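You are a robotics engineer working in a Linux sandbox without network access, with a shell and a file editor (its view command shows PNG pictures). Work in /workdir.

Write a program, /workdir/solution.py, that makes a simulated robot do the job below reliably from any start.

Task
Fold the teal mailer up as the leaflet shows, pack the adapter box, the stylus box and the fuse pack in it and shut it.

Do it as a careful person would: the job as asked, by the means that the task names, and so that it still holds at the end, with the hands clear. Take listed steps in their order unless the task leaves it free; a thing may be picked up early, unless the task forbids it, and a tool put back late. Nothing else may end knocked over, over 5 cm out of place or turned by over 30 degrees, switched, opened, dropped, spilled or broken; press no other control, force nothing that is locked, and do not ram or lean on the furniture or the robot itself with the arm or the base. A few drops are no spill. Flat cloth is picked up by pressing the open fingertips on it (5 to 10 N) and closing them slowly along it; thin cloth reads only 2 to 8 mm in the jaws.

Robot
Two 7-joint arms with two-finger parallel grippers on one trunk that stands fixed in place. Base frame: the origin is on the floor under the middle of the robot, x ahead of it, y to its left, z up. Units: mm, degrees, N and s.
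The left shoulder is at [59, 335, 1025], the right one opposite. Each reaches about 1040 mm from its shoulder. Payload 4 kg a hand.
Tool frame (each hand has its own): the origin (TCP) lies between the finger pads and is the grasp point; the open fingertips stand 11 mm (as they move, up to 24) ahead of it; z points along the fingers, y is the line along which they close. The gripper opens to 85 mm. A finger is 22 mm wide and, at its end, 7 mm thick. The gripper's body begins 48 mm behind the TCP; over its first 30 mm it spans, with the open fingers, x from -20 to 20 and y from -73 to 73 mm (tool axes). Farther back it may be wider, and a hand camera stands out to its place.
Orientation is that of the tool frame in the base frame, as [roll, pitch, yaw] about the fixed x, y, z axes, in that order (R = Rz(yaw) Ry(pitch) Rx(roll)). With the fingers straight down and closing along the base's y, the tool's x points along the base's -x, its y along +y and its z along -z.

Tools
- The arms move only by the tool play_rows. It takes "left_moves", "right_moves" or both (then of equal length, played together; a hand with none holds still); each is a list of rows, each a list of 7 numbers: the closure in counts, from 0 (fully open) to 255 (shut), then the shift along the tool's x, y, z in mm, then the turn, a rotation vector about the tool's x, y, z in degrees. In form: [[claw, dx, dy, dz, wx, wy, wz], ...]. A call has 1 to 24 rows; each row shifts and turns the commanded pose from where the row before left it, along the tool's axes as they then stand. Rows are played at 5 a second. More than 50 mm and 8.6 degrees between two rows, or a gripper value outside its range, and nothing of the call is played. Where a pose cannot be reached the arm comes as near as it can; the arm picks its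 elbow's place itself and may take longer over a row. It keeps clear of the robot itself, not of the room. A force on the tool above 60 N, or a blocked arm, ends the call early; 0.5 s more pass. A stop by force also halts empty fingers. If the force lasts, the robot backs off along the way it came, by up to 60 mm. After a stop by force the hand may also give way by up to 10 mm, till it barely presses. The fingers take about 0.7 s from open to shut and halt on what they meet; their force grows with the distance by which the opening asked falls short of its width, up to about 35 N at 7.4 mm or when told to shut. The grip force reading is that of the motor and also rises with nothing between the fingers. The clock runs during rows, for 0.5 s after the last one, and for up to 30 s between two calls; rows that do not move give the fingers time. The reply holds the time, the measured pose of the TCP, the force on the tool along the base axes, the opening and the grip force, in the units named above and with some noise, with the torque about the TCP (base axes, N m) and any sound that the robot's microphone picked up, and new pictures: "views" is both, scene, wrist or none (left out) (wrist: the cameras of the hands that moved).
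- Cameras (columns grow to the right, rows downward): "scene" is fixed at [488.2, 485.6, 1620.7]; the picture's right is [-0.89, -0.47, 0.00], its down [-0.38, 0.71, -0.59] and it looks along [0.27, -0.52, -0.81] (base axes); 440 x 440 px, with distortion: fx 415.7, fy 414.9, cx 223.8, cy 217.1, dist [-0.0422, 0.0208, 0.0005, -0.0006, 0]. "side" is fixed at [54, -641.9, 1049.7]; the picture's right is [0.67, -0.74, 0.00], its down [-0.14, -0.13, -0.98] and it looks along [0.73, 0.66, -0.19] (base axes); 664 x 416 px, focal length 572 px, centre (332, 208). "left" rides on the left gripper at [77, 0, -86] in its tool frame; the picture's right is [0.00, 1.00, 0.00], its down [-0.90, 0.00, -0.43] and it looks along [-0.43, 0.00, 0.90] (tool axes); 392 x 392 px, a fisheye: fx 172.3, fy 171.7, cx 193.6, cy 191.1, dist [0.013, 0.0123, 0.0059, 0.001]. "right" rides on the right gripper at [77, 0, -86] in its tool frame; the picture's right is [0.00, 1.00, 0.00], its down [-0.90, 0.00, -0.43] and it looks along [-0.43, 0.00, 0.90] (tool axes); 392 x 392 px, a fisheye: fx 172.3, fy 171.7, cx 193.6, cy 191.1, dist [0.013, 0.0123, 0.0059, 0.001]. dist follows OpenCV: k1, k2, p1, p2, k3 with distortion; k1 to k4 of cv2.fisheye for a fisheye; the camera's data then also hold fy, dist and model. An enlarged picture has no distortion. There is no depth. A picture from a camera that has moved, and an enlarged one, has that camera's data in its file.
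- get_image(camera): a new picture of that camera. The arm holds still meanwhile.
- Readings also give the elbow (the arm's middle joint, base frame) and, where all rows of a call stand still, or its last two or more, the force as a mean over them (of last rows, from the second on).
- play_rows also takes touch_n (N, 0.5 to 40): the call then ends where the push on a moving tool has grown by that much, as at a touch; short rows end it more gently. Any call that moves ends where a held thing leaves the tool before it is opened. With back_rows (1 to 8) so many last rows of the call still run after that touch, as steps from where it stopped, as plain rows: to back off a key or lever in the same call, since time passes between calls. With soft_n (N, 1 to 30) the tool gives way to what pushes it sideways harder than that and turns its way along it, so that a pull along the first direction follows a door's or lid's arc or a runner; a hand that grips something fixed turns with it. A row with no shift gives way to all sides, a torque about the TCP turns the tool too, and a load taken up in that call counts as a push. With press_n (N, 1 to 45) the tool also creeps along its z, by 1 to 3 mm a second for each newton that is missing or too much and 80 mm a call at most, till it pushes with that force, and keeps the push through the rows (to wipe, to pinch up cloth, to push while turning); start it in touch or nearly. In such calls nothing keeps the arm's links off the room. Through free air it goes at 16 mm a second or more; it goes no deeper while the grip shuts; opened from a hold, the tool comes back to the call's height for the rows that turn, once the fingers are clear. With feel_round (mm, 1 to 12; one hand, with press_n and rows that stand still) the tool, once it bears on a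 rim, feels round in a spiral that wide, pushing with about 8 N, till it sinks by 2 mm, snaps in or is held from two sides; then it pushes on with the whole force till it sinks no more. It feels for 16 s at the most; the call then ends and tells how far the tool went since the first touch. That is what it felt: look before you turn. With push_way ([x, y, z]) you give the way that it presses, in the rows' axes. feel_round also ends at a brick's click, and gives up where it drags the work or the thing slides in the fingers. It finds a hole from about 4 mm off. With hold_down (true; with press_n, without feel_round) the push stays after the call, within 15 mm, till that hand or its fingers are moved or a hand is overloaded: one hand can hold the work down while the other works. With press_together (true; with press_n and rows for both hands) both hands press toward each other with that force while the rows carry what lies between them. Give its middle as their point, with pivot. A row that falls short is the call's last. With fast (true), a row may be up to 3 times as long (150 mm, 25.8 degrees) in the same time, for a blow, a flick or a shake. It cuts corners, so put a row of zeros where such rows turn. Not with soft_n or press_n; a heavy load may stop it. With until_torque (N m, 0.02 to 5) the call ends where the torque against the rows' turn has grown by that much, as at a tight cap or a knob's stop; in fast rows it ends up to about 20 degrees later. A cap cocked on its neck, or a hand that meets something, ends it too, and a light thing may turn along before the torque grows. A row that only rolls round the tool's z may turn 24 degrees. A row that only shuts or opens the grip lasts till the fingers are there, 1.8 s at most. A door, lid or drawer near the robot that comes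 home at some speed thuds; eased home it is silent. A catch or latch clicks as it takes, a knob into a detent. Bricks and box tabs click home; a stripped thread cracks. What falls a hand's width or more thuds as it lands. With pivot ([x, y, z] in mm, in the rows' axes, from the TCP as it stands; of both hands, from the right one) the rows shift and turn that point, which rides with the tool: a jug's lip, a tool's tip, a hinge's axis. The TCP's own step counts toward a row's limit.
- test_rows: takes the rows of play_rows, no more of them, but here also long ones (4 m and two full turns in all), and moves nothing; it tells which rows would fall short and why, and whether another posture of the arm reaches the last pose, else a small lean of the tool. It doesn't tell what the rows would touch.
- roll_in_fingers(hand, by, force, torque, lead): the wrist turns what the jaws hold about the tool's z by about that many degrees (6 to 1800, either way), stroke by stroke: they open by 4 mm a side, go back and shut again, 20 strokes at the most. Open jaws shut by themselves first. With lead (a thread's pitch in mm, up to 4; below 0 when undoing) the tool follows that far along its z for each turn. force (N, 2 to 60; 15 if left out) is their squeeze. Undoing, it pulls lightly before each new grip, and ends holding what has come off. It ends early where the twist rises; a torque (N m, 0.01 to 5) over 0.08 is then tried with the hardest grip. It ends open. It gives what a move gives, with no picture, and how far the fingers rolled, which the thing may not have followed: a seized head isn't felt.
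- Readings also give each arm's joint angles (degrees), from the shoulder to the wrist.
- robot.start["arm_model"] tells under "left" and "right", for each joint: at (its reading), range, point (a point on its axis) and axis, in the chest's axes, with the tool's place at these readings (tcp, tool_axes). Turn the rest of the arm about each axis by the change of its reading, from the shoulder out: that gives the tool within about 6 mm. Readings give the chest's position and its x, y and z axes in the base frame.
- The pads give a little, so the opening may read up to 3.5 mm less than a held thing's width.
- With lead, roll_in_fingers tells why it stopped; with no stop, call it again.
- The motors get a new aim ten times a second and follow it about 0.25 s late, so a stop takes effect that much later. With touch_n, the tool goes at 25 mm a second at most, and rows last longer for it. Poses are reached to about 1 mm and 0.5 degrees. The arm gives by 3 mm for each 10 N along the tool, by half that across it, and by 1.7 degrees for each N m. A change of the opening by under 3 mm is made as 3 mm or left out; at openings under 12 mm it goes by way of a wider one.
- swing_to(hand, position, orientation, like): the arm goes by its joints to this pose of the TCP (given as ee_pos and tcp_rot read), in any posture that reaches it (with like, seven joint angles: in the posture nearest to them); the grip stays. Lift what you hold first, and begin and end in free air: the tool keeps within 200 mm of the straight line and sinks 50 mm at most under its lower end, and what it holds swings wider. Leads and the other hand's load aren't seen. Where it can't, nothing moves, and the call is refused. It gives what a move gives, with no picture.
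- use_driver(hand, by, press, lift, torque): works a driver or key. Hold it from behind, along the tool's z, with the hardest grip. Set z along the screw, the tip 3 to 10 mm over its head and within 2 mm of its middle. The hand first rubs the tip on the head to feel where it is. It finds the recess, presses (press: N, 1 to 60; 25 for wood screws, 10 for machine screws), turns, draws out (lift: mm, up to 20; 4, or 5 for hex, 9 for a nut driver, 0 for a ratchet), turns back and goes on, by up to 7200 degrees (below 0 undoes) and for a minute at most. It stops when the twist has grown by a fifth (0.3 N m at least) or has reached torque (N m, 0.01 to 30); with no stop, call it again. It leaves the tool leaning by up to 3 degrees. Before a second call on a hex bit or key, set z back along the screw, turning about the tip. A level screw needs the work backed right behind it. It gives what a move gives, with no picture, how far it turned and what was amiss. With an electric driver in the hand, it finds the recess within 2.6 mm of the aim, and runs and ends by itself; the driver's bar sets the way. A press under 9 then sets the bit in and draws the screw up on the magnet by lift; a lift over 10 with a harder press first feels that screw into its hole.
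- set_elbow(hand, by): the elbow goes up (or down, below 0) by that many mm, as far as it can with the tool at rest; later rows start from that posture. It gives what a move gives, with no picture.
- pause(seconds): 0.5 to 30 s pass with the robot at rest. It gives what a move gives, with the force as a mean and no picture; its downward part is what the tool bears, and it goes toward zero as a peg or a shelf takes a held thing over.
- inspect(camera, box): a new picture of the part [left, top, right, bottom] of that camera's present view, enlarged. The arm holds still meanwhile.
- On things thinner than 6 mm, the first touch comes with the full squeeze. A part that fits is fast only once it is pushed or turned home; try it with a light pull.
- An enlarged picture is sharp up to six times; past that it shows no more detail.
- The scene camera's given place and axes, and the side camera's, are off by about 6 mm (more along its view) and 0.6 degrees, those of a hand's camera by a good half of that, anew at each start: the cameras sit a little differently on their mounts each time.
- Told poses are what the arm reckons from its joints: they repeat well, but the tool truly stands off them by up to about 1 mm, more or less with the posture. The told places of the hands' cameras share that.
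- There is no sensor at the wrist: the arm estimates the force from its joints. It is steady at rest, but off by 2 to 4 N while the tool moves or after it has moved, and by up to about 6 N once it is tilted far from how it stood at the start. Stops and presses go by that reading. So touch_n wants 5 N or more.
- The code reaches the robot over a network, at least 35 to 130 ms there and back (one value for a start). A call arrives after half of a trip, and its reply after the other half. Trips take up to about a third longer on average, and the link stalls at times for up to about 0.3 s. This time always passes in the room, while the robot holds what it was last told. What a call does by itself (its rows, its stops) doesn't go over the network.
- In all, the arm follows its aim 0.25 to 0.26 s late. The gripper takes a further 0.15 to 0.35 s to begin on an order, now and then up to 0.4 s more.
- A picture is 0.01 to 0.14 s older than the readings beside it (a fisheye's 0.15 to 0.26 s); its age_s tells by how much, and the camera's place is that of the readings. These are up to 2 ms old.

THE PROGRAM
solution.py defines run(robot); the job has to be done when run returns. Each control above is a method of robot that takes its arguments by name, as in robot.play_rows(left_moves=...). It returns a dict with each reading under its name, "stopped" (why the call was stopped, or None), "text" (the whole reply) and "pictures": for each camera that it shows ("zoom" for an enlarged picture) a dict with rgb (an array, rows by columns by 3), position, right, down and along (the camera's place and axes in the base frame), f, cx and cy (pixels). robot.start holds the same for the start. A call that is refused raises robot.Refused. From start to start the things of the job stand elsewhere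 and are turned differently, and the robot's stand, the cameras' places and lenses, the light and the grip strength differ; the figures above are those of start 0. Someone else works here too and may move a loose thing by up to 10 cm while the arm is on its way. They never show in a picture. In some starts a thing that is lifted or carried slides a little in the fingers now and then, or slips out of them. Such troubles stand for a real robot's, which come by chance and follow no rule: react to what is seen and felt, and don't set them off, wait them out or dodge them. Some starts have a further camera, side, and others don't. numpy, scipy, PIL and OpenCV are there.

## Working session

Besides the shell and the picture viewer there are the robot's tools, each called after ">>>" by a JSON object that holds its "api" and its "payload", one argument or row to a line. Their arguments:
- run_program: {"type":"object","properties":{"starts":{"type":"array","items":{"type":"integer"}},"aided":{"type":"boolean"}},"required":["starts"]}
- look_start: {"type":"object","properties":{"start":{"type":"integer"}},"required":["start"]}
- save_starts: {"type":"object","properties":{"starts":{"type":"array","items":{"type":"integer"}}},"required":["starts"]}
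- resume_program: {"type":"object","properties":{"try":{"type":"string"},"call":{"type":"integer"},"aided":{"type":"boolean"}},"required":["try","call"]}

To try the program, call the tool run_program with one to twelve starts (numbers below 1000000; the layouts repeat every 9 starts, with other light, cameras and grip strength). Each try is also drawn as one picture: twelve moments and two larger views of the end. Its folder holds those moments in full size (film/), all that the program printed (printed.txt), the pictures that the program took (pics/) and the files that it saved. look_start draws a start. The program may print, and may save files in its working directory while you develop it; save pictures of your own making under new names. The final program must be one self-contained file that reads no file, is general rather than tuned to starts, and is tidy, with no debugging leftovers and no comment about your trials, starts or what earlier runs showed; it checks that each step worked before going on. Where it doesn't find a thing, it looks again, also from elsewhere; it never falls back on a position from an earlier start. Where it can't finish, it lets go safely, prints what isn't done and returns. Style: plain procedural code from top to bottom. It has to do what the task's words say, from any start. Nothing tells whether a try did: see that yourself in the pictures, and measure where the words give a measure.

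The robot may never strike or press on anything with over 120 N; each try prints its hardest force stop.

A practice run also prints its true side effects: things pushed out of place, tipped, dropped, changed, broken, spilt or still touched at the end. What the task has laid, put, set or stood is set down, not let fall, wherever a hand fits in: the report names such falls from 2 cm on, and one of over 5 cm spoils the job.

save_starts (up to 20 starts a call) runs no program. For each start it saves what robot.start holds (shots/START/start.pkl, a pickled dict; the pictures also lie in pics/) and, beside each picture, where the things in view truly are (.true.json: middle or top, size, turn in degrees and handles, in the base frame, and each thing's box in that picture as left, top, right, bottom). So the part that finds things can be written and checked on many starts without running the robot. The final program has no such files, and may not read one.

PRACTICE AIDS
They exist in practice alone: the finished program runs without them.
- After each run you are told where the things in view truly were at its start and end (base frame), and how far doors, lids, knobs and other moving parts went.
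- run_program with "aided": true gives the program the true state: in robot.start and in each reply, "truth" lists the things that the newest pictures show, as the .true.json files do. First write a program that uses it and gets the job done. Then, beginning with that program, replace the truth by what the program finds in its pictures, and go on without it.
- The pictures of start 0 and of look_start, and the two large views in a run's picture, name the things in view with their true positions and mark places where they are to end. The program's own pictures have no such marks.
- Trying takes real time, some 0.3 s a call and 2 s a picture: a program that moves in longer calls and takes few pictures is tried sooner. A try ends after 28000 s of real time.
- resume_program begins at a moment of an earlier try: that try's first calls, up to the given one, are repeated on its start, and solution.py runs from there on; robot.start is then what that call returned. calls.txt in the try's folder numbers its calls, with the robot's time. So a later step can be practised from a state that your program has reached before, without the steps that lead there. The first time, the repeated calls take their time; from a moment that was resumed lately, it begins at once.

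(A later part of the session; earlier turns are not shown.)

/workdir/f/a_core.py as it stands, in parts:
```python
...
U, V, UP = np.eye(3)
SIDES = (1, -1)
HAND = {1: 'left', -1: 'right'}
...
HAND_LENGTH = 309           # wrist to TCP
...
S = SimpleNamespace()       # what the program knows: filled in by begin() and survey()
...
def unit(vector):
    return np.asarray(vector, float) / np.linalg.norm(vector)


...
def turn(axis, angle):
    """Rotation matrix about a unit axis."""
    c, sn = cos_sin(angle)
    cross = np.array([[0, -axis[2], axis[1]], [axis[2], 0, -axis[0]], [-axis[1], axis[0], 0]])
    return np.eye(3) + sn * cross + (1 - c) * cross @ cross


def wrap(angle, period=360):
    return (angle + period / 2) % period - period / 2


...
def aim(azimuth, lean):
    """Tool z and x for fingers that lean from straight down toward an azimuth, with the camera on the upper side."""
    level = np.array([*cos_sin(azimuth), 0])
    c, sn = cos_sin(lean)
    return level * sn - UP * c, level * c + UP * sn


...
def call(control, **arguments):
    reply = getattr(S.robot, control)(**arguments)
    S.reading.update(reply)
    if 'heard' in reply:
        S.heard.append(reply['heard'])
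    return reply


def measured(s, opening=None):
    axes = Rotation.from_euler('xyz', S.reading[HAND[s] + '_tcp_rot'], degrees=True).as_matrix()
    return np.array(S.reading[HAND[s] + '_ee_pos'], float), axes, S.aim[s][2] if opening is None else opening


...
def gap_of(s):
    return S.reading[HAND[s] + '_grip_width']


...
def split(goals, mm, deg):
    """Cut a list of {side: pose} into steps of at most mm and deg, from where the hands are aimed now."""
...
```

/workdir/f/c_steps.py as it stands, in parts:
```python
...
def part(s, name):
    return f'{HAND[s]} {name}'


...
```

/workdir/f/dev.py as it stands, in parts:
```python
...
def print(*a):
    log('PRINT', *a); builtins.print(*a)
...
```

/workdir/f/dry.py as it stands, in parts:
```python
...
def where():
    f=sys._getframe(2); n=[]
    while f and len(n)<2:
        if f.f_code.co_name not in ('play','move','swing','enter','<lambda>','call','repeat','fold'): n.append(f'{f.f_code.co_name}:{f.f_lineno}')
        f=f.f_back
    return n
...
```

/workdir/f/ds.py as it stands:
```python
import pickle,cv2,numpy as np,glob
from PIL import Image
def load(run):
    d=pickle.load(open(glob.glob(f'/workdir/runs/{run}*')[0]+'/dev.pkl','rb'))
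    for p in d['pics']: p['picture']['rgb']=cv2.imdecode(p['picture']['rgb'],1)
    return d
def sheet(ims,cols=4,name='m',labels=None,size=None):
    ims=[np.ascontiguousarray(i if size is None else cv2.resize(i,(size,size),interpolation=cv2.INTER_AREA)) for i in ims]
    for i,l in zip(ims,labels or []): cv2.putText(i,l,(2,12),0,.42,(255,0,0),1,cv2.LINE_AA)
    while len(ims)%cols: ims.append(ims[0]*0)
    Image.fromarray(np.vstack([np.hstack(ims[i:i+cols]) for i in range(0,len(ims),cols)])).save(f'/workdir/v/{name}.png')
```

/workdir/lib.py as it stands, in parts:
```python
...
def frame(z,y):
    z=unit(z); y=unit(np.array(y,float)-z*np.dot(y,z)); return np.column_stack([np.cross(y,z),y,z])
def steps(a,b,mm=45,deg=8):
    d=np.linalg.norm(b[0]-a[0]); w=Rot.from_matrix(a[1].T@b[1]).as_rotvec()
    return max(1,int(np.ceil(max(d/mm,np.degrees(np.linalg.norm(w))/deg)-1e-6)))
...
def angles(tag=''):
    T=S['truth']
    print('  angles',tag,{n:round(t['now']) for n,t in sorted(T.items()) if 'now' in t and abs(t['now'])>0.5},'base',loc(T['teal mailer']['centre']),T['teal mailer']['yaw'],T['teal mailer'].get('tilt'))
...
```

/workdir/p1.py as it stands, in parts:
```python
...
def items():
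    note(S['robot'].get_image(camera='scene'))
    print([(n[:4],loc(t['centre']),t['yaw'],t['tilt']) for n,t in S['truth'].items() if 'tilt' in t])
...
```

```bash
cd /workdir/f; cp b_see.py /tmp/b_see_old.py; cat > b_see.py <<'E'
# ---------------------------------------------------------------- the blank: hinged panels of 3 mm card

def rectangle(u0, u1, v0, v1):
    return [(u0, v0), (u1, v0), (u1, v1), (u0, v1)]


def blank_panels():
    """name: (parent, point on the hinge, axis that it folds about, convex outline), for the flat blank."""
    tuck = [(214, 77), (250, 77), (258, 75.4), (264.8, 70.8), (269.4, 64), (271, 56)]
    panels = {
        'bottom': (None, None, None, rectangle(-51.5, 51.5, -93.5, 93.5)),
        'front wall': ('bottom', (-51.5, 0), V, rectangle(-114.5, -51.5, -90, 90)),
        'back wall': ('bottom', (51.5, 0), -V, rectangle(51.5, 114.5, -90, 90)),
        'lid': ('back wall', (114.5, 0), -V, rectangle(114.5, 214, -82, 82)),
        'tuck flap': ('lid', (214, 0), -V, tuck + [(u, -v) for u, v in tuck[::-1]])}
    ear = [(55, 90), (55, 134), (58, 137.5), (95, 137.5), (110, 110), (111, 90)]
    wing = [(116, 82), (121, 96), (130, 110), (143, 123.5), (159, 136), (188, 136), (207, 82)]
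    for s in SIDES:
        side = HAND[s] + ' '
        for name, parent, hinge, outline in (
                ('lid wing', 'lid', 82, wing),
                ('back ear', 'back wall', 90, ear),
                ('front ear', 'front wall', 90, [(-u, v) for u, v in ear]),
                ('outer wall', 'bottom', 93.5, rectangle(-53, 53, 93.5, 156.5)),
                ('wall top', side + 'outer wall', 156.5, rectangle(-49, 49, 156.5, 163.5)),
                ('inner wall', side + 'wall top', 163.5, [(-49, 163.5), (49, 163.5), (46, 224), (-46, 224)])):
            panels[side + name] = parent, (0, s * hinge), s * U, [(u, s * v) for u, v in outline]
    return panels


PANELS = blank_panels()
HINGES = list(PANELS)[1:]


def blank_shapes():
    """Each panel as a solid (its planes' normals and limits, and which of them are teal, as cut edges are brown), and
    points along the borders of all faces with their panels and directions."""
    outlines = [np.array(panel[3], np.float32) for panel in PANELS.values()]
    solids, samples = [], []
    for k, outline in enumerate(outlines):
        planes = [[0, 0, 1, 3, True], [0, 0, -1, 0, True]]
        for first, second in zip(outline, np.roll(outline, -1, axis=0)):
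            along = unit(second - first)
            out = np.array([along[1], -along[0]])
            out *= np.sign(out @ (first - outline.mean(0)))
            beyond = tuple(first + 0.4 * (second - first) + 0.5 * out)
            planes.append([*out, 0, out @ first, any(cv2.pointPolygonTest(other, beyond, False) > 0 for other in outlines)])
            count = max(1, round(np.linalg.norm(second - first) / 7))
            samples += [[k, *first + (second - first) * (n + 0.5) / count, face, *along, 0]
                        for n in range(count) for face in (0, 3)]
        planes = np.array(planes, float)
        solids.append((planes[:, :3], planes[:, 3], planes[:, 4] > 0))
    samples = np.array(samples)
    return solids, samples[:, 0].astype(int), samples[:, 1:4], samples[:, 4:]


SOLIDS, EDGE_PANEL, EDGE_POINT, EDGE_WAY = blank_shapes()


def placements(origin, yaw, angles):
    """Rotations and shifts that take each panel from the flat blank to where it is."""
    placed = {'bottom': (turn(UP, yaw), np.asarray(origin, float))}
    for name in HINGES:
        parent, hinge, axis, _ = PANELS[name]
        (rotation, shift), step, pivot = placed[parent], turn(axis, angles[name]), np.array([*hinge, 1.5])
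        placed[name] = rotation @ step, shift + rotation @ (pivot - step @ pivot)
    return np.array([rotation for rotation, _ in placed.values()]), np.array([shift for _, shift in placed.values()])


def placed_now():
    return placements(S.origin, S.yaw, S.angle)


def edge_points(placed, chosen):
    panels = EDGE_PANEL[chosen]
    return np.einsum('nij,nj->ni', placed[0][panels], EDGE_POINT[chosen]) + placed[1][panels]


def edges_of(hinges):
    """Which edge points move with these hinges."""
    moving = set(hinges)
    for name in HINGES:
        if PANELS[name][0] in moving:
            moving.add(name)
    return np.array([name in moving for name in PANELS])[EDGE_PANEL]


def place_point(name, point):
    """Where a point of the flat blank now lies in the mailer's frame."""
    rotations, shifts = placements([0, 0, 0], 0, S.angle)
    k = list(PANELS).index(name)
    return rotations[k] @ point + shifts[k]


def corners():
    return edge_points(placed_now(), slice(None))


def cast(placed, eye, rays):
    """For each ray, the panel that it meets first (-1 for none) and whether it meets teal there."""
    depth, panel, teal = np.full(len(rays), np.inf), np.full(len(rays), -1), np.zeros(len(rays), bool)
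    for k, (normals, limits, coloured) in enumerate(SOLIDS):
        normals = normals @ placed[0][k].T
        slope = normals @ rays.T
        reach = (limits - normals @ (eye - placed[1][k]))[:, None] / (slope + 1e-12)
        entry = np.where(slope < 0, reach, 0)
        near = entry.max(0)
        hit = near < np.minimum(depth, np.where(slope < 0, np.inf, reach).min(0))
        depth[hit], panel[hit], teal[hit] = near[hit], k, coloured[entry[:, hit].argmax(0)]
    return panel, teal


# ---------------------------------------------------------------- cameras

def camera_axes(picture):
    return np.column_stack([picture[key] for key in ('right', 'down', 'along')])


def viewpoint(picture):
    """Place and axes of a hand's camera, corrected by what is known of how it sits on its mount."""
    mount, tool = S.mount[picture['side']], picture['tool']
    tilt = Rotation.from_rotvec(tool @ mount[3:6], degrees=True).as_matrix()
    return picture['position'] + tool @ mount[:3], tilt @ camera_axes(picture)


def project(picture, points):
    eye, axes = viewpoint(picture)
    x, y, z = np.moveaxis((points - eye) @ axes, -1, 0)
    if picture.get('model') == 'fisheye':
        radius = np.hypot(x, y) + 1e-9
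        angle = np.arctan2(radius, z)
        scale = angle * np.polyval([*picture['dist'][::-1], 1], angle ** 2) / radius
    else:
        scale = 1 / np.maximum(z, 1e-3)
    return np.stack([picture['cx'] + picture['f'] * x * scale,
                     picture['cy'] + picture.get('fy', picture['f']) * y * scale], -1)


def sample(image, pixels):
    """The image's values at an array of pixels; zero outside it."""
    return cv2.remap(image, pixels.astype(np.float32), None, cv2.INTER_LINEAR)


def arm_spheres(s):
    """Centres and radii of spheres that cover a hand and its forearm."""
    position, axes, _ = measured(s)
    half = gap_of(s) / 2
    parts = [(0, y * side, z, radius) for side in SIDES
             for y, z, radius in ((half + 5, 6, 18), (half + 8, -12, 21), (half + 22, -32, 25), (52, -58, 30))]
    parts += [(0, 0, -65, 42), (80, 0, -100, 30), (-40, 0, -102, 30), (45, 0, -152, 56)]
    parts += [(0, 0, z, 54) for z in range(-105, -HAND_LENGTH, -40)]
    parts = np.array(parts)
    forearm = np.linspace(position - HAND_LENGTH * axes[:, 2], S.reading[HAND[s] + '_elbow'], 8)
    return np.vstack([position + parts[:, :3] @ axes.T, forearm]), np.r_[parts[:, 3], np.full(8, 58)]


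def prepare(picture, s):
    """Add to a picture what the fits need: how the hands stand, and how teal each pixel is."""
    own, other = arm_spheres(s), arm_spheres(-s)
    red, green, blue = np.moveaxis(cv2.GaussianBlur(picture['rgb'].astype(np.float32), (0, 0), 0.7), -1, 0)
    return dict(picture, side=s, tool=measured(s)[1], spheres=[np.r_[mine[:8], its] for mine, its in zip(own, other)],
                teal=(green + blue) / 2 - red, hue=np.clip((np.minimum(green, blue) - red) / (green + 12) / 0.45, 0, 1))


def lens_of(s):
    """The hand camera's data for where the hand is now."""
    start = S.robot.start
    lens = dict(start['pictures'][HAND[s]], side=s, tool=measured(s)[1])
    change = lens['tool'] @ Rotation.from_euler('xyz', start[HAND[s] + '_tcp_rot'], degrees=True).as_matrix().T
    lens['position'] = measured(s)[0] + change @ (lens['position'] - np.array(start[HAND[s] + '_ee_pos']))
    lens.update({key: change @ lens[key] for key in ('right', 'down', 'along')})
    return lens


def take_picture(s, points=None, margin=6):
    """A picture from a hand's camera: the whole view, or the enlarged part round these points."""
    if points is None:
        return prepare(call('get_image', camera=HAND[s])['pictures'][HAND[s]], s)
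    lens = lens_of(s)
    size = len(lens['rgb'])
    pixels = project(lens, points)
    middle, half = (pixels.min(0) + pixels.max(0)) / 2, min(np.ptp(pixels, axis=0).max() / 2 + margin, size / 3)
    middle = np.clip(middle, half, size - half)
    box = np.r_[middle - half, middle + half].round().astype(int).tolist()
    return prepare(call('inspect', camera=HAND[s], box=box)['pictures']['zoom'], s)


def in_view(picture, points):
    """Which points lie inside the picture with no hand in front of them."""
    eye, axes = viewpoint(picture)
    distance = np.linalg.norm(points - eye, axis=1)
    rays = (points - eye) / distance[:, None]
    centres, radii = picture['spheres']
    ahead = rays @ (centres - eye).T
    hidden = (((centres - eye) ** 2).sum(1) - ahead ** 2 < radii ** 2) & (ahead > 0) & (ahead < distance[:, None] + radii / 2)
    size = len(picture['rgb'])
    return (np.abs(project(picture, points) - size / 2).max(1) < size / 2 - 5) & (rays @ axes[:, 2] > 0.35) & ~hidden.any(1)


# ---------------------------------------------------------------- fitting the mailer to pictures

def expected_edges(picture, placed, chosen):
    """Those of the chosen edge points where teal should end in the picture: their numbers, places and directions, and a
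    step of one pixel from each toward the side that is not teal."""
    eye, _ = viewpoint(picture)
    numbers = np.arange(len(EDGE_PANEL))[chosen]
    numbers = numbers[in_view(picture, edge_points(placed, numbers))]
    points, panels = edge_points(placed, numbers), EDGE_PANEL[numbers]
    ways = np.einsum('nij,nj->ni', placed[0][panels], EDGE_WAY[numbers])
    across = np.cross(ways, points - eye)
    distance, length = np.linalg.norm(points - eye, axis=1), np.linalg.norm(across, axis=1) + 1e-9
    step = across * (distance / length / picture['f'])[:, None]
    panel, teal = (found.reshape(4, -1) for found in
                   cast(placed, eye, np.vstack([points + pixels * step - eye for pixels in (-2, -0.1, 0.1, 1)])))
    forward, backward = teal[0] & teal[1] & ~teal[2] & ~teal[3], ~teal[0] & ~teal[1] & teal[2] & teal[3]
    keep = (forward | backward) & (panel[1:3] == panels).any(0) & (length > 0.3 * distance)
    return numbers[keep], points[keep], ways[keep], (step * np.where(forward, 1, -1)[:, None])[keep]


def find_edges(picture, points, steps, reach):
    """Look along each step, about `reach` mm either way, for where teal ends: how many steps off, and how plainly."""
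    if not len(points):
        return np.zeros(0), np.zeros(0)
    size = np.linalg.norm(steps, axis=1)[:, None]
    width = np.maximum(reach / size, 1.5)
    count = int(min(2 * np.median(width), 30)) + 3
    offsets = np.arange(-count, count + 1)
    pixels = project(picture, points[:, None] + offsets[:, None] * steps[:, None])
    teal, hue = sample(picture['teal'], pixels), sample(picture['hue'], pixels)
    slope = teal[:, :-2] - teal[:, 2:]
    before, peak, after = slope[:, :-2], slope[:, 1:-1], slope[:, 2:]
    plain = np.clip(1.5 * (hue[:, :-4] - np.minimum(hue[:, 3:-1], hue[:, 4:])), 0, 1) * (peak >= np.maximum(before, after))
    exact = offsets[2:-2] + np.clip((after - before) / (2 * (2 * peak - before - after) + 1e-6), -0.5, 0.5)
    plain = plain * np.exp(-0.5 * (exact / width) ** 2)
    best = np.arange(len(points)), plain.argmax(1)
    return exact[best], plain[best]
E
cat > /workdir/f/env.py <<'E'
import sys,time; sys.path.insert(0,'/workdir/f')
from ds import *
exec(''.join(open('/workdir/f/'+n).read() for n in ('a_core.py','b_see.py','c_steps.py')))
np.set_printoptions(precision=1,suppress=True,linewidth=200)
def tpose(p):
    m=p['truth']['teal mailer']; return np.array([*m['centre'][:2],740.]),wrap(m['yaw']+90,180)
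def tang(p): return {**{n:0. for n in HINGES},**{n:t['now'] for n,t in p['truth'].items() if 'now' in t}}
def short(n): return ''.join(w[0] for w in n.split()) if ' ' in n else n
def old(d,i):
    """prepare a picture of run 063"""
    q=d['pics'][i]['picture']; S.reading={}; S.robot=SimpleNamespace(start=d['start']); S.aim={}
    for s,(p,R,g) in q['hands'].items():
        S.aim[s]=(p,R,g)
        S.reading.update({HAND[s]+'_ee_pos':p,HAND[s]+'_tcp_rot':Rotation.from_matrix(R).as_euler('xyz',degrees=True),HAND[s]+'_grip_width':g})
        w=p-309*R[:,2]; sh=np.array([59,335*s,1025]); S.reading[HAND[s]+'_elbow']=(w+sh)/2+[0,80*s,200]
    return prepare(q,q['side'])
def overlay(pic,k=2,reach=2):
    im=cv2.resize(pic['rgb'],None,fx=k,fy=k,interpolation=cv2.INTER_CUBIC)
    n,p,w,st=expected_edges(pic,placed_now(),slice(None)); off,pl=find_edges(pic,p,st,reach)
    for (x,y),o,q in zip(project(pic,p),off,pl):
        cv2.circle(im,(int(((x+.5)*k-.5)*16),int(((y+.5)*k-.5)*16)),24,(255,255,0) if q>.4 else (255,0,0),-1,cv2.LINE_AA,4)
    return im
E
cat > /tmp/t1.py <<'E'
exec(open('/workdir/f/env.py').read())
d=load('063_start4'); S.mount={s:np.zeros(7) for s in SIDES}
print(len(EDGE_PANEL))
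ims=[]
for i in (10,28,36,75):
    p=d['pics'][i]; S.origin,S.yaw=tpose(p); S.angle=tang(p); pic=old(d,i)
    t=time.time(); n,pt,w,st=expected_edges(pic,placed_now(),slice(None)); t1=time.time(); find_edges(pic,pt,st,3); print(len(n),t1-t,time.time()-t1)
    ims.append(overlay(pic,2,3))
sheet(ims,2)
E
python3 /tmp/t1.py
```

```text
1556
314 0.012473344802856445 0.0011439323425292969
154 0.007529497146606445 0.0008502006530761719
96 0.008126258850097656 0.0006949901580810547
135 0.010290145874023438 0.0008289813995361328
```

View /workdir/v/m.png

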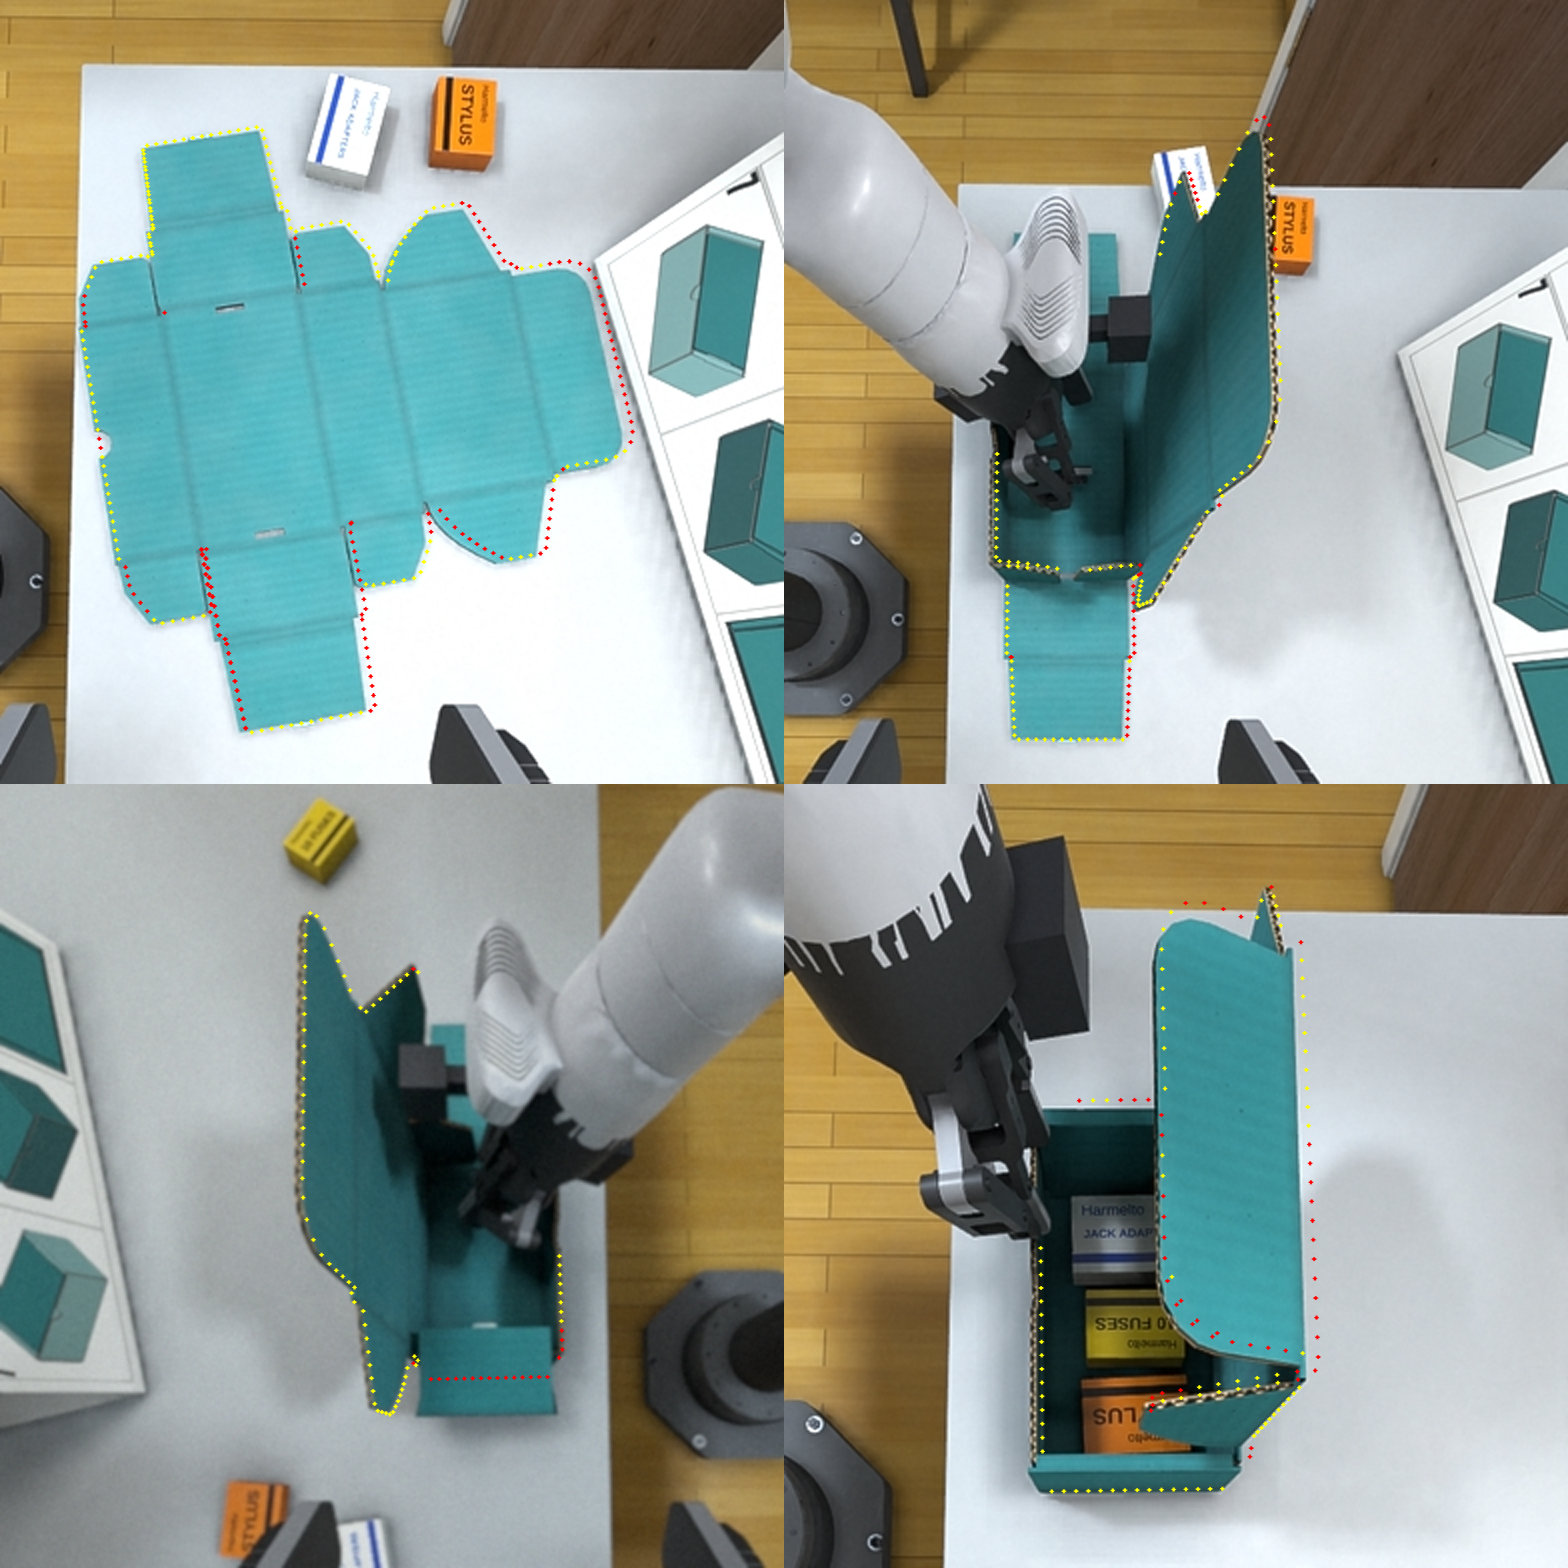

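```bash
cd /workdir/f; cat > /tmp/t1.py <<'E'
exec(open('/workdir/f/env.py').read())
d=load('063_start4'); S.mount={s:np.zeros(7) for s in SIDES}
for i in (35,36,37,41,42,43):
    p=d['pics'][i]; print(i,{short(k):round(v) for k,v in tang(p).items() if abs(v)>2}, [short(f.replace('teal mailer ','')) for f in p['fresh']])
p=d['pics'][36]; S.origin,S.yaw=tpose(p); S.angle=tang(p); pic=old(d,36)
pts=corners(); v=in_view(pic,pts)
for k,n in enumerate(PANELS): print(n,v[EDGE_PANEL==k].mean().round(2),end='; ')
E
python3 /tmp/t1.py
```

```text
35 {'fw': 86, 'bw': 85, 'lbe': 88, 'lfe': 89, 'lwt': 2, 'liw': 24, 'rlw': 28, 'rbe': 88, 'rfe': 85} ['tm', 'ab', 'inside', 'sb', 'fp', 'rbe', 'rfe', 'bw', 'fw', 'row', 'lid', 'rlw', 'rwt', 'lbe', 'lfe', 'riw']
36 {'fw': 86, 'bw': 85, 'lbe': 88, 'lfe': 89, 'low': 83, 'lwt': 38, 'liw': 75, 'rlw': 28, 'rbe': 88, 'rfe': 85} ['tm', 'ab', 'inside', 'sb', 'fp', 'rbe', 'rfe', 'bw', 'fw', 'row', 'lid', 'rlw', 'rwt', 'lbe', 'lfe', 'liw']
37 {'fw': 88, 'bw': 88, 'lbe': 89, 'lfe': 89, 'low': 90, 'lwt': 94, 'liw': 86, 'rlw': 28, 'rbe': 88, 'rfe': 85} ['tm', 'ab', 'inside', 'sb', 'fp', 'rbe', 'rfe', 'bw', 'fw', 'row', 'lid', 'rlw', 'rwt', 'liw', 'lbe', 'low']
41 {'fw': 90, 'bw': 88, 'lbe': 89, 'lfe': 90, 'low': 90, 'lwt': 94, 'liw': 86, 'rlw': -4, 'rbe': 87, 'rfe': 85, 'rwt': 4, 'riw': 23} ['tm', 'ab', 'inside', 'sb', 'fp', 'lwt', 'lfe', 'fw', 'liw', 'low', 'lbe', 'llw', 'lid', 'bw', 'rfe', 'tf']
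42 {'fw': 90, 'bw': 89, 'lbe': 89, 'lfe': 89, 'low': 90, 'lwt': 93, 'liw': 86, 'rlw': -3, 'rbe': 89, 'rfe': 86, 'row': 84, 'rwt': 35, 'riw': 74} ['tm', 'ab', 'inside', 'sb', 'fp', 'lwt', 'lfe', 'fw', 'liw', 'low', 'lbe', 'llw', 'lid', 'bw', 'rfe', 'tf']
43 {'fw': 90, 'bw': 89, 'lbe': 89, 'lfe': 89, 'low': 90, 'lwt': 93, 'liw': 86, 'rlw': -3, 'rbe': 89, 'rfe': 89, 'row': 90, 'rwt': 93, 'riw': 86} ['tm', 'ab', 'inside', 'sb', 'fp', 'lwt', 'lfe', 'fw', 'liw', 'low', 'lbe', 'llw', 'lid', 'bw', 'rfe', 'rwt']
bottom 0.7; front wall 0.5; back wall 0.91; lid 0.86; tuck flap 1.0; left lid wing 1.0; left back ear 1.0; left front ear 1.0; left outer wall 1.0; left wall top 1.0; left inner wall 1.0; right lid wing 0.37; right back ear 0.31; right front ear 0.0; right outer wall 0.15; right wall top 0.0; right inner wall 0.0; 
```

```bash
cd /workdir/f; cat >> b_see.py <<'E'


def agreement(pictures, placed, chosen, reach):
    """How plainly each of the expected edge points is seen."""
    found = []
    for picture in pictures:
        _, points, _, steps = expected_edges(picture, placed, chosen)
        found.append(find_edges(picture, points, steps, reach)[1])
    return np.concatenate(found)


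def known():
    return np.r_[S.origin, S.yaw, [S.angle[name] for name in HINGES], S.mount[1], S.mount[-1]]


def set_known(values):
    S.origin, S.yaw, S.angle = values[:3].copy(), values[3], dict(zip(HINGES, values[4:]))
    S.mount = {1: values[-14:-7].copy(), -1: values[-7:].copy()}


def fit(pictures, guess, doubt, reaches, chosen=slice(None)):
    """Adjust what is known() until the expected edges fall on those seen.  `guess` and `doubt` tell what each number
    should be and how far it may be off; with no doubt it stays as it is."""
    values, free = known(), doubt > 0

    def misfit(numbers, seen):
        values[free] = numbers
        set_known(values)
        placed, errors = placed_now(), []
        for picture, edges, pixels, normals, weights in seen:
            off = ((project(picture, edge_points(placed, edges)) - pixels) * normals).sum(1) + S.mount[picture['side']][6]
            errors.append(weights * np.sign(off) * np.sqrt(np.log1p((off / tolerance) ** 2)) * tolerance)
        return np.concatenate([*errors, (values - guess)[free] / doubt[free]])

    for reach in reaches:
        seen, tolerance = [], 0.35 * reach
        for picture in pictures:
            edges, points, ways, steps = expected_edges(picture, placed_now(), chosen)
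            offsets, plain = find_edges(picture, points, steps, reach)
            points = points + offsets[:, None] * steps
            pixels = project(picture, points)
            normals = (project(picture, points + ways) - pixels) @ [[0, 1], [-1, 0]]
            normals *= np.sign(((project(picture, points + steps) - pixels) * normals).sum(1))[:, None]
            seen.append((picture, edges, pixels, normals / np.linalg.norm(normals, axis=1)[:, None], 0.6 * np.sqrt(plain)))
        misfit(least_squares(misfit, values[free], args=(seen,), max_nfev=5, x_scale='jac').x, seen)


def search_place(pictures, reach, swing):
    """Try places up to `reach` mm and `swing` degrees away for the one with teal inside the outline and none outside."""
    for spacing in (12, 4):
        probes = []
        for picture in pictures:
            _, points, _, steps = (part[::2] for part in expected_edges(picture, placed_now(), slice(None)))
            steps = 0.7 * spacing * steps / np.linalg.norm(steps, axis=1)[:, None]
            probes.append((picture, np.vstack([points - steps, points + steps]) - S.origin))
        line = np.arange(-reach, reach + 1, spacing)
        places = S.origin + np.array([(x, y, 0) for x in line for y in line])
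        turns = np.arange(-swing, swing + 0.1, spacing / 3)
        scores = np.zeros((len(turns), len(places)))
        for score, angle in zip(scores, turns):
            for picture, points in probes:
                inside, outside = np.hsplit(sample(picture['hue'], project(picture, places[:, None] + points @ turn(UP, angle).T)), 2)
                score += (inside * (1.3 - outside)).sum(1)
        best = np.unravel_index(scores.argmax(), scores.shape)
        S.origin, S.yaw, reach, swing = places[best[1]], S.yaw + turns[best[0]], 16, 4
E
cat > /tmp/t2.py <<'E'
exec(open('/workdir/f/env.py').read())
MS=[3,3,3,.35,.35,.35,1]
for run in ('063_start4','063_start6','063_start0'):
    d=load(run); S.mount={s:np.zeros(7) for s in SIDES}; S.angle={n:0. for n in HINGES}; S.origin,S.yaw=np.array([610.,0,740]),0.
    pics=[old(d,i) for i in range(12)]; T=tpose(d['pics'][1])
    t=time.time(); search_place(pics[8:10],180,40); print(run,T,'search',S.origin,S.yaw,round(time.time()-t,1))
    for name,idx,zs in (('all',range(12),5),('all z fixed',range(12),0),('zoom',[1,3,5,7,10,11],5),('zoom z fixed',[1,3,5,7,10,11],0),('fish',[0,2,4,6,8,9],5),('4 zoom',[1,3,10,11],5)):
        S.mount={s:np.zeros(7) for s in SIDES}; S.origin[2]=740
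        t=time.time(); fit([pics[i] for i in idx],known(),np.r_[50,50,zs,20,np.zeros(16),MS,MS],(10,5,3,2,2))
        print('  ',name,(S.origin-T[0]).round(2),round(S.yaw-T[1],2),np.round(S.mount[1]*[1,1,1,10,10,10,1],1),np.round(S.mount[-1]*[1,1,1,10,10,10,1],1),[round(agreement([pics[i]],placed_now(),slice(None),1.5).mean().item(),2) for i in (1,3,5,7,10,11)],round(time.time()-t,1))
E
python3 /tmp/t2.py
```

```text
063_start4 (array([612.,  42., 740.]), 10.0) search [610.  40. 740.] 9.333333333333332 1.6
   all [-0.7  0.7 -1. ] -0.77 [ 0.   0.9 -1.6 -1.  -2.5  4.2 -0.4] [ 3.9 -0.3 -2.1 -3.3 -2.3  0.4 -0.1] [0.84, 0.94, 0.93, 0.96, 0.83, 0.86] 3.1
   all z fixed [-0.9  0.7  0. ] -0.77 [-0.1  0.9 -2.6 -1.1 -2.   4.1 -0.4] [ 3.9 -0.4 -3.  -3.3 -1.9  0.4 -0.1] [0.84, 0.94, 0.93, 0.96, 0.83, 0.86] 3.0
   zoom [-0.7  0.9 -1.2] -0.74 [ 0.4  0.5 -1.4 -1.1 -2.9  3.8 -0.4] [ 4.3 -0.2 -1.9 -3.1 -2.4  0.3 -0. ] [0.85, 0.94, 0.93, 0.96, 0.83, 0.85] 1.9
   zoom z fixed [-0.8  0.8  0. ] -0.75 [ 0.3  0.4 -2.4 -1.3 -2.2  3.8 -0.4] [ 4.3 -0.2 -2.9 -3.  -2.   0.2 -0.1] [0.85, 0.94, 0.93, 0.96, 0.83, 0.85] 1.3
   fish [-0.8  0.5 -0.8] -0.78 [-0.5  1.1 -2.2 -1.3 -2.1  4.1 -0.5] [ 3.  -0.4 -2.9 -3.7 -1.4  0.6 -0.1] [0.82, 0.91, 0.93, 0.96, 0.83, 0.85] 1.6
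   4 zoom [ 0.5  1.7 -2. ] -0.78 [-0.3  0.4 -0.5 -0.2 -3.5  3.9 -0.3] [ 3.2  0.8  0.8 -4.2 -1.2  0.5 -0.3] [0.87, 0.94, 0.88, 0.79, 0.83, 0.86] 0.9
063_start6 (array([ 624., -121.,  740.]), 23.0) search [ 622. -120.  740.] 22.666666666666664 0.9
   all [-1.4  0.3 -2.8] -0.96 [-1.8  1.3 -7.2  1.6 -2.   3.6  0. ] [-0.1 -1.   3.8 -1.  -1.4  3.8 -0. ] [0.92, 0.89, 0.98, 0.85, 0.87, 0.83] 2.9
   all z fixed [-1.8  0.3  0. ] -0.92 [-1.9  1.8 -9.5  1.7 -0.8  3.3  0. ] [-0.1 -1.1  1.2 -0.8 -0.3  3.4 -0. ] [0.92, 0.89, 0.98, 0.85, 0.86, 0.82] 3.1
   zoom [-1.4  0.4 -2.7] -0.92 [-1.3  1.1 -7.   1.7 -2.3  3.3  0.1] [ 0.1 -1.3  3.4 -1.  -1.3  3.3  0.1] [0.93, 0.89, 0.98, 0.85, 0.87, 0.83] 1.3
   zoom z fixed [-1.8  0.4  0. ] -0.86 [-1.3  1.7 -9.2  1.9 -1.1  2.7  0.1] [ 0.2 -1.4  1.  -0.8 -0.3  2.7  0.1] [0.93, 0.88, 0.98, 0.85, 0.86, 0.84] 1.1
   fish [-1.4  0.5 -2.2] -0.93 [-2.   1.4 -7.3  1.5 -1.9  3.3 -0. ] [-0.1 -0.9  2.6 -1.3 -1.5  3.4 -0. ] [0.91, 0.88, 0.98, 0.81, 0.85, 0.84] 1.2
   4 zoom [ 0.5  1.3 -5. ] -0.89 [-2.8 -0.6 -4.5  1.7 -2.6  2.9  0.1] [-1.3  1.3  6.3 -0.6 -0.5  3.3 -0. ] [0.96, 0.89, 0.97, 0.54, 0.88, 0.86] 1.0
063_start0 (array([615.,  56., 740.]), -9.0) search [614.  56. 740.] -9.333333333333334 1.3
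   all [-1.1  0.3 -1.1] -0.78 [-3.5  2.4  2.8  1.1  0.8  4.6 -0. ] [-1.6  5.   3.2 -2.6  1.2  6.1  0. ] [0.87, 0.95, 0.96, 0.94, 0.79, 0.83] 2.1
   all z fixed [-1.3  0.3  0. ] -0.78 [-3.5  2.5  1.7  1.1  1.2  4.7 -0. ] [-1.6  4.9  2.2 -2.6  1.5  6.2  0. ] [0.87, 0.95, 0.96, 0.95, 0.78, 0.82] 2.8
   zoom [-1.   0.3 -1.7] -0.78 [-2.8  1.9  3.3  0.8  0.   4.7  0.1] [-1.1  4.8  3.8 -2.6  0.7  6.1  0.1] [0.88, 0.95, 0.96, 0.94, 0.8, 0.83] 1.6
   zoom z fixed [-1.3  0.3  0. ] -0.78 [-2.8  2.   1.9  0.8  0.7  4.7  0. ] [-0.9  4.5  2.2 -2.7  1.2  6.1  0.1] [0.88, 0.95, 0.96, 0.95, 0.79, 0.83] 1.4
   fish [-1.3  0.2  0.3] -0.77 [-3.4  2.7  1.4  1.   0.7  3.9 -0.1] [-1.7  4.7  1.5 -3.2  1.3  5.8 -0. ] [0.85, 0.94, 0.96, 0.94, 0.75, 0.78] 1.6
   4 zoom [-1.7  0.6 -0.5] -0.81 [-1.1  2.   2.3  0.3 -1.2  4.2  0. ] [-0.2  3.6  4.9 -4.5  1.   7.  -0.1] [0.88, 0.96, 0.91, 0.79, 0.85, 0.83] 1.3
```

```bash
cd /workdir/f; cat >> env.py <<'E'
def tfine(truth):
    """pose of the flat blank from all rounded truth points"""
    loc={'front wall':[(-83,0),(-51.5,0)],'back wall':[(83,0),(51.5,0)]}
    for s in SIDES:
        for n,c,pv in (('outer wall',125.25,93.5),('wall top',160,156.5),('inner wall',193.75,163.5)): loc[f'{HAND[s]} {n}']=[(0,s*c),(0,s*pv)]
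    A=[(0,0)];B=[truth['teal mailer']['centre'][:2]]
    for n,(c,pv) in loc.items():
        if n in truth: A+=[c,pv];B+=[truth[n]['centre'][:2],truth[n]['pivot'][:2]]
    A=np.array(A,float);B=np.array(B,float)
    r=least_squares(lambda x:(A@turn(UP,x[2])[:2,:2].T+x[:2]-B).ravel(),[600,0,0])
    return np.r_[r.x[:2],740],r.x[2],np.abs(r.fun).max()
E
cat > /tmp/t2.py <<'E'
exec(open('/workdir/f/env.py').read())
MS=[3,3,3,.35,.35,.35,1]
for run in ('063_start4','063_start6','063_start0'):
    d=load(run); S.mount={s:np.zeros(7) for s in SIDES}; S.angle={n:0. for n in HINGES}
    T=tfine(d['pics'][1]['truth']); print(run,T)
    for sh in (0,-.5,.5):
        pics=[old(d,i) for i in range(12)]
        for p in pics: p['cx']+=sh; p['cy']+=sh
        S.mount={s:np.zeros(7) for s in SIDES}; S.origin,S.yaw=T[0].copy(),T[1]
        t=time.time(); fit(pics,known(),np.r_[50,50,5,20,np.zeros(16),MS,MS],(10,5,3,2,2))
        print('  ',sh,(S.origin-T[0]).round(2),round(S.yaw-T[1],2),np.round(S.mount[1]*[1,1,1,10,10,10,1],1),np.round(S.mount[-1]*[1,1,1,10,10,10,1],1),[round(agreement([p],placed_now(),slice(None),1.5).mean().item(),3) for p in pics[1::2]],round(time.time()-t,1))
        K=known(); out=[]
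        for p in pics:
            set_known(K); fit([p],K,np.r_[50,50,50,20,np.zeros(30)],(2,2)); out.append(np.r_[S.origin-K[:3],(S.yaw-K[3])*10])
        print('     ',' '.join(str(o) for o in out))
E
python3 /tmp/t2.py
```

```text
063_start4 (array([611.9,  42.2, 740. ]), np.float64(9.745026474637523), np.float64(0.905524427181561))
   0 [-0.6  0.5 -1. ] -0.51 [ 0.   0.9 -1.6 -1.  -2.5  4.2 -0.4] [ 3.9 -0.3 -2.2 -3.3 -2.3  0.4 -0.1] [0.841, 0.937, 0.928, 0.963, 0.917, 0.859] 2.4
      [ 0.1  0.1 -1.1 -0.3] [-0.1  1.3 -0.3 -0.4] [-0.3  0.5 -0.7  0.2] [ 0.5  0.6 -0.1  0. ] [ 0.5 -0.2 -0.6  0.7] [ 0.1 -0.5 -0.3  0.7] [ 0.4 -0.8  0.1  0.5] [-0.2 -1.3  0.7  0.3] [ 0.9 -0.8  0.6 -0.1] [-1.   0.5 -0.7  0.5] [-0.5 -0.5  0.1  0.6] [ 0.   0.5  1.  -0.4]
   -0.5 [-0.8  0.5 -0.4] -0.5 [ 0.7  0.2 -1.6 -0.7 -2.   4.1 -0.5] [ 5.  -1.1 -2.2 -2.9 -2.1  0.5 -0.1] [0.843, 0.943, 0.922, 0.96, 0.928, 0.852] 2.1
      [ 0.2  0.5 -1.6  0.1] [-0.2  1.1 -0.1 -0.3] [-0.1  0.6 -0.3 -0.1] [ 0.4  0.5 -0.1  0.3] [ 0.4 -0.3 -0.4  0.6] [ 0.1 -0.6 -0.4  0.7] [ 0.3 -0.9 -0.7  0.9] [-0.2 -1.5  1.   0.3] [ 0.6 -0.4  0.  -0.3] [-0.6  0.1 -0.9  0.3] [-0.7 -0.2  0.1  0.5] [ 0.3  0.3  1.1 -0.3]
   0.5 [-0.5  0.5 -1.7] -0.52 [-0.7  1.5 -1.6 -1.4 -3.   4.3 -0.4] [ 2.8  0.4 -2.  -3.7 -2.4  0.3 -0.1] [0.841, 0.934, 0.936, 0.966, 0.898, 0.859] 2.0
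      [ 0.  -0.3 -0.7 -0.8] [-0.   1.5 -0.4 -0.5] [-0.5  0.5 -1.1  0.4] [ 0.7  0.7  0.  -0.3] [ 0.6 -0.  -0.7  0.6] [ 0.  -0.3 -0.2  0.6] [ 0.5 -0.7  0.9  0.1] [-0.2 -1.1  0.3  0.4] [ 1.2 -1.2  1.2 -0.1] [-1.4  0.8 -0.6  0.8] [-0.3 -0.7  0.1  0.7] [-0.3  0.6  1.  -0.5]
063_start6 (array([ 623.8, -120.6,  740. ]), np.float64(22.483226562069262), np.float64(0.6608494935097724))
   0 [-1.2 -0.1 -2.8] -0.44 [-1.8  1.3 -7.2  1.6 -2.   3.6  0. ] [-0.1 -1.   3.8 -1.  -1.4  3.8 -0. ] [0.924, 0.89, 0.982, 0.85, 0.939, 0.83] 2.1
      [-0.8  1.3  0.3 -0. ] [-0.8  2.4  1.  -0.1] [-0.5 -0.  -0.4 -0.1] [ 0.1 -0.2  0.6  0.3] [ 0.5 -0.4 -0.3 -0.3] [ 0.4 -0.8 -0.6 -0.4] [ 0.4 -0.1 -0.2  0.1] [-0.3 -0.9  0.5 -0. ] [ 1.1 -0.5  0.8  0.4] [-0.8  1.  -0.3  0.4] [-0.1 -0.3  0.2  0.1] [0.2 0.9 1.7 0. ]
   -0.5 [-1.4 -0.2 -2.1] -0.42 [-0.8  1.  -7.   2.4 -1.5  3.5 -0. ] [ 0.6 -1.7  3.8 -0.7 -1.   3.8 -0.1] [0.916, 0.893, 0.977, 0.857, 0.953, 0.834] 2.3
      [-0.6  1.9 -0.2  0.5] [-1.1  2.8  1.6 -0.1] [-0.2  0.1  0.  -0.1] [-0.1 -0.2  0.5  0.4] [ 0.6 -0.4 -0.2 -0.5] [ 0.2 -1.5 -1.1 -0.5] [ 0.3 -0.4 -0.7  0.2] [-0.2 -0.7  0.5 -0.1] [ 0.8 -0.2  0.3  0.5] [-0.3  0.4 -0.4  0.2] [-0.3 -0.1  0.2 -0.1] [0.4 0.5 1.7 0.2]
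   0.5 [-1.1 -0.1 -3.5] -0.47 [-2.9  1.5 -7.4  0.7 -2.2  3.8  0.1] [-0.9 -0.3  4.  -1.3 -1.7  3.8  0. ] [0.927, 0.89, 0.98, 0.844, 0.911, 0.818] 2.5
      [-1.   0.7  0.8 -0.6] [-0.6  2.1  0.4 -0.2] [-0.8 -0.1 -0.8 -0.2] [ 0.2 -0.2  0.6  0.2] [ 0.3 -0.3 -0.3 -0.1] [ 0.6 -0.1 -0.1 -0.5] [0.6 0.2 0.3 0. ] [-0.4 -1.   0.4  0.2] [ 1.4 -0.7  1.4  0.4] [-1.3  1.5 -0.1  0.6] [ 0.  -0.4  0.2  0.2] [-0.2  1.3  1.7 -0.2]
063_start0 (array([615. ,  55.6, 740. ]), np.float64(-9.46267824464915), np.float64(0.8677403015017546))
   0 [-1.1  0.7 -1.2] -0.32 [-3.5  2.4  2.8  1.1  0.8  4.6 -0. ] [-1.6  5.   3.2 -2.6  1.2  6.1  0. ] [0.872, 0.954, 0.963, 0.94, 0.906, 0.828] 2.6
      [ 0.1 -0.3 -0.4 -0.9] [0.  0.7 0.3 0.2] [-0.6 -0.  -0.   0.7] [0.  0.1 0.6 0.3] [ 0.6  0.5 -0.1 -0.8] [ 0.2  0.3  0.1 -0.7] [ 0.2 -1.8  0.9  1.4] [-0.4 -2.5  1.3  1.5] [ 0.5 -0.4  0.3 -1.5] [-1.6 -0.2 -0.1  1.7] [-0.5 -1.7  0.7  1.3] [-0.2  0.9  0.8 -0.3]
   -0.5 [-1.2  0.7 -0.8] -0.31 [-2.7  1.8  3.2  1.5  1.   4.6 -0.1] [-0.8  4.2  3.3 -2.2  1.6  6.2  0. ] [0.88, 0.953, 0.963, 0.924, 0.92, 0.834] 2.8
      [ 0.2  0.3 -0.8 -0.8] [-0.1  0.5  0.5  0.4] [-0.3  0.   0.3  0.3] [-0.1  0.1  0.5  0.4] [ 0.6  0.4 -0.1 -0.8] [ 0.2  0.2  0.  -0.7] [ 0.2 -1.9  0.1  1.7] [-0.4 -2.6  1.6  1.5] [ 0.1  0.1 -0.2 -1.8] [-1.2 -0.4 -0.3  1.2] [-0.7 -1.3  0.7  1.2] [ 0.1  0.7  0.9 -0.3]
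   0.5 [-1.1  0.7 -1.5] -0.33 [-4.2  2.9  2.4  0.7  0.5  4.7  0.1] [-2.4  5.6  3.2 -3.   0.7  6.1  0. ] [0.865, 0.954, 0.96, 0.95, 0.881, 0.811] 2.9
      [-0.  -0.9 -0.  -1.2] [0.1 0.8 0.2 0.1] [-0.9 -0.2 -0.3  1.1] [ 0.1 -0.   0.6  0.2] [ 0.7  0.7 -0.2 -0.9] [ 0.2  0.4  0.2 -0.8] [ 0.3 -1.6  1.6  1. ] [-0.4 -2.2  0.9  1.5] [ 0.8 -0.8  0.8 -1.5] [-2.1  0.   0.   2. ] [-0.3 -2.   0.7  1.4] [-0.4  1.1  0.8 -0.4]
```

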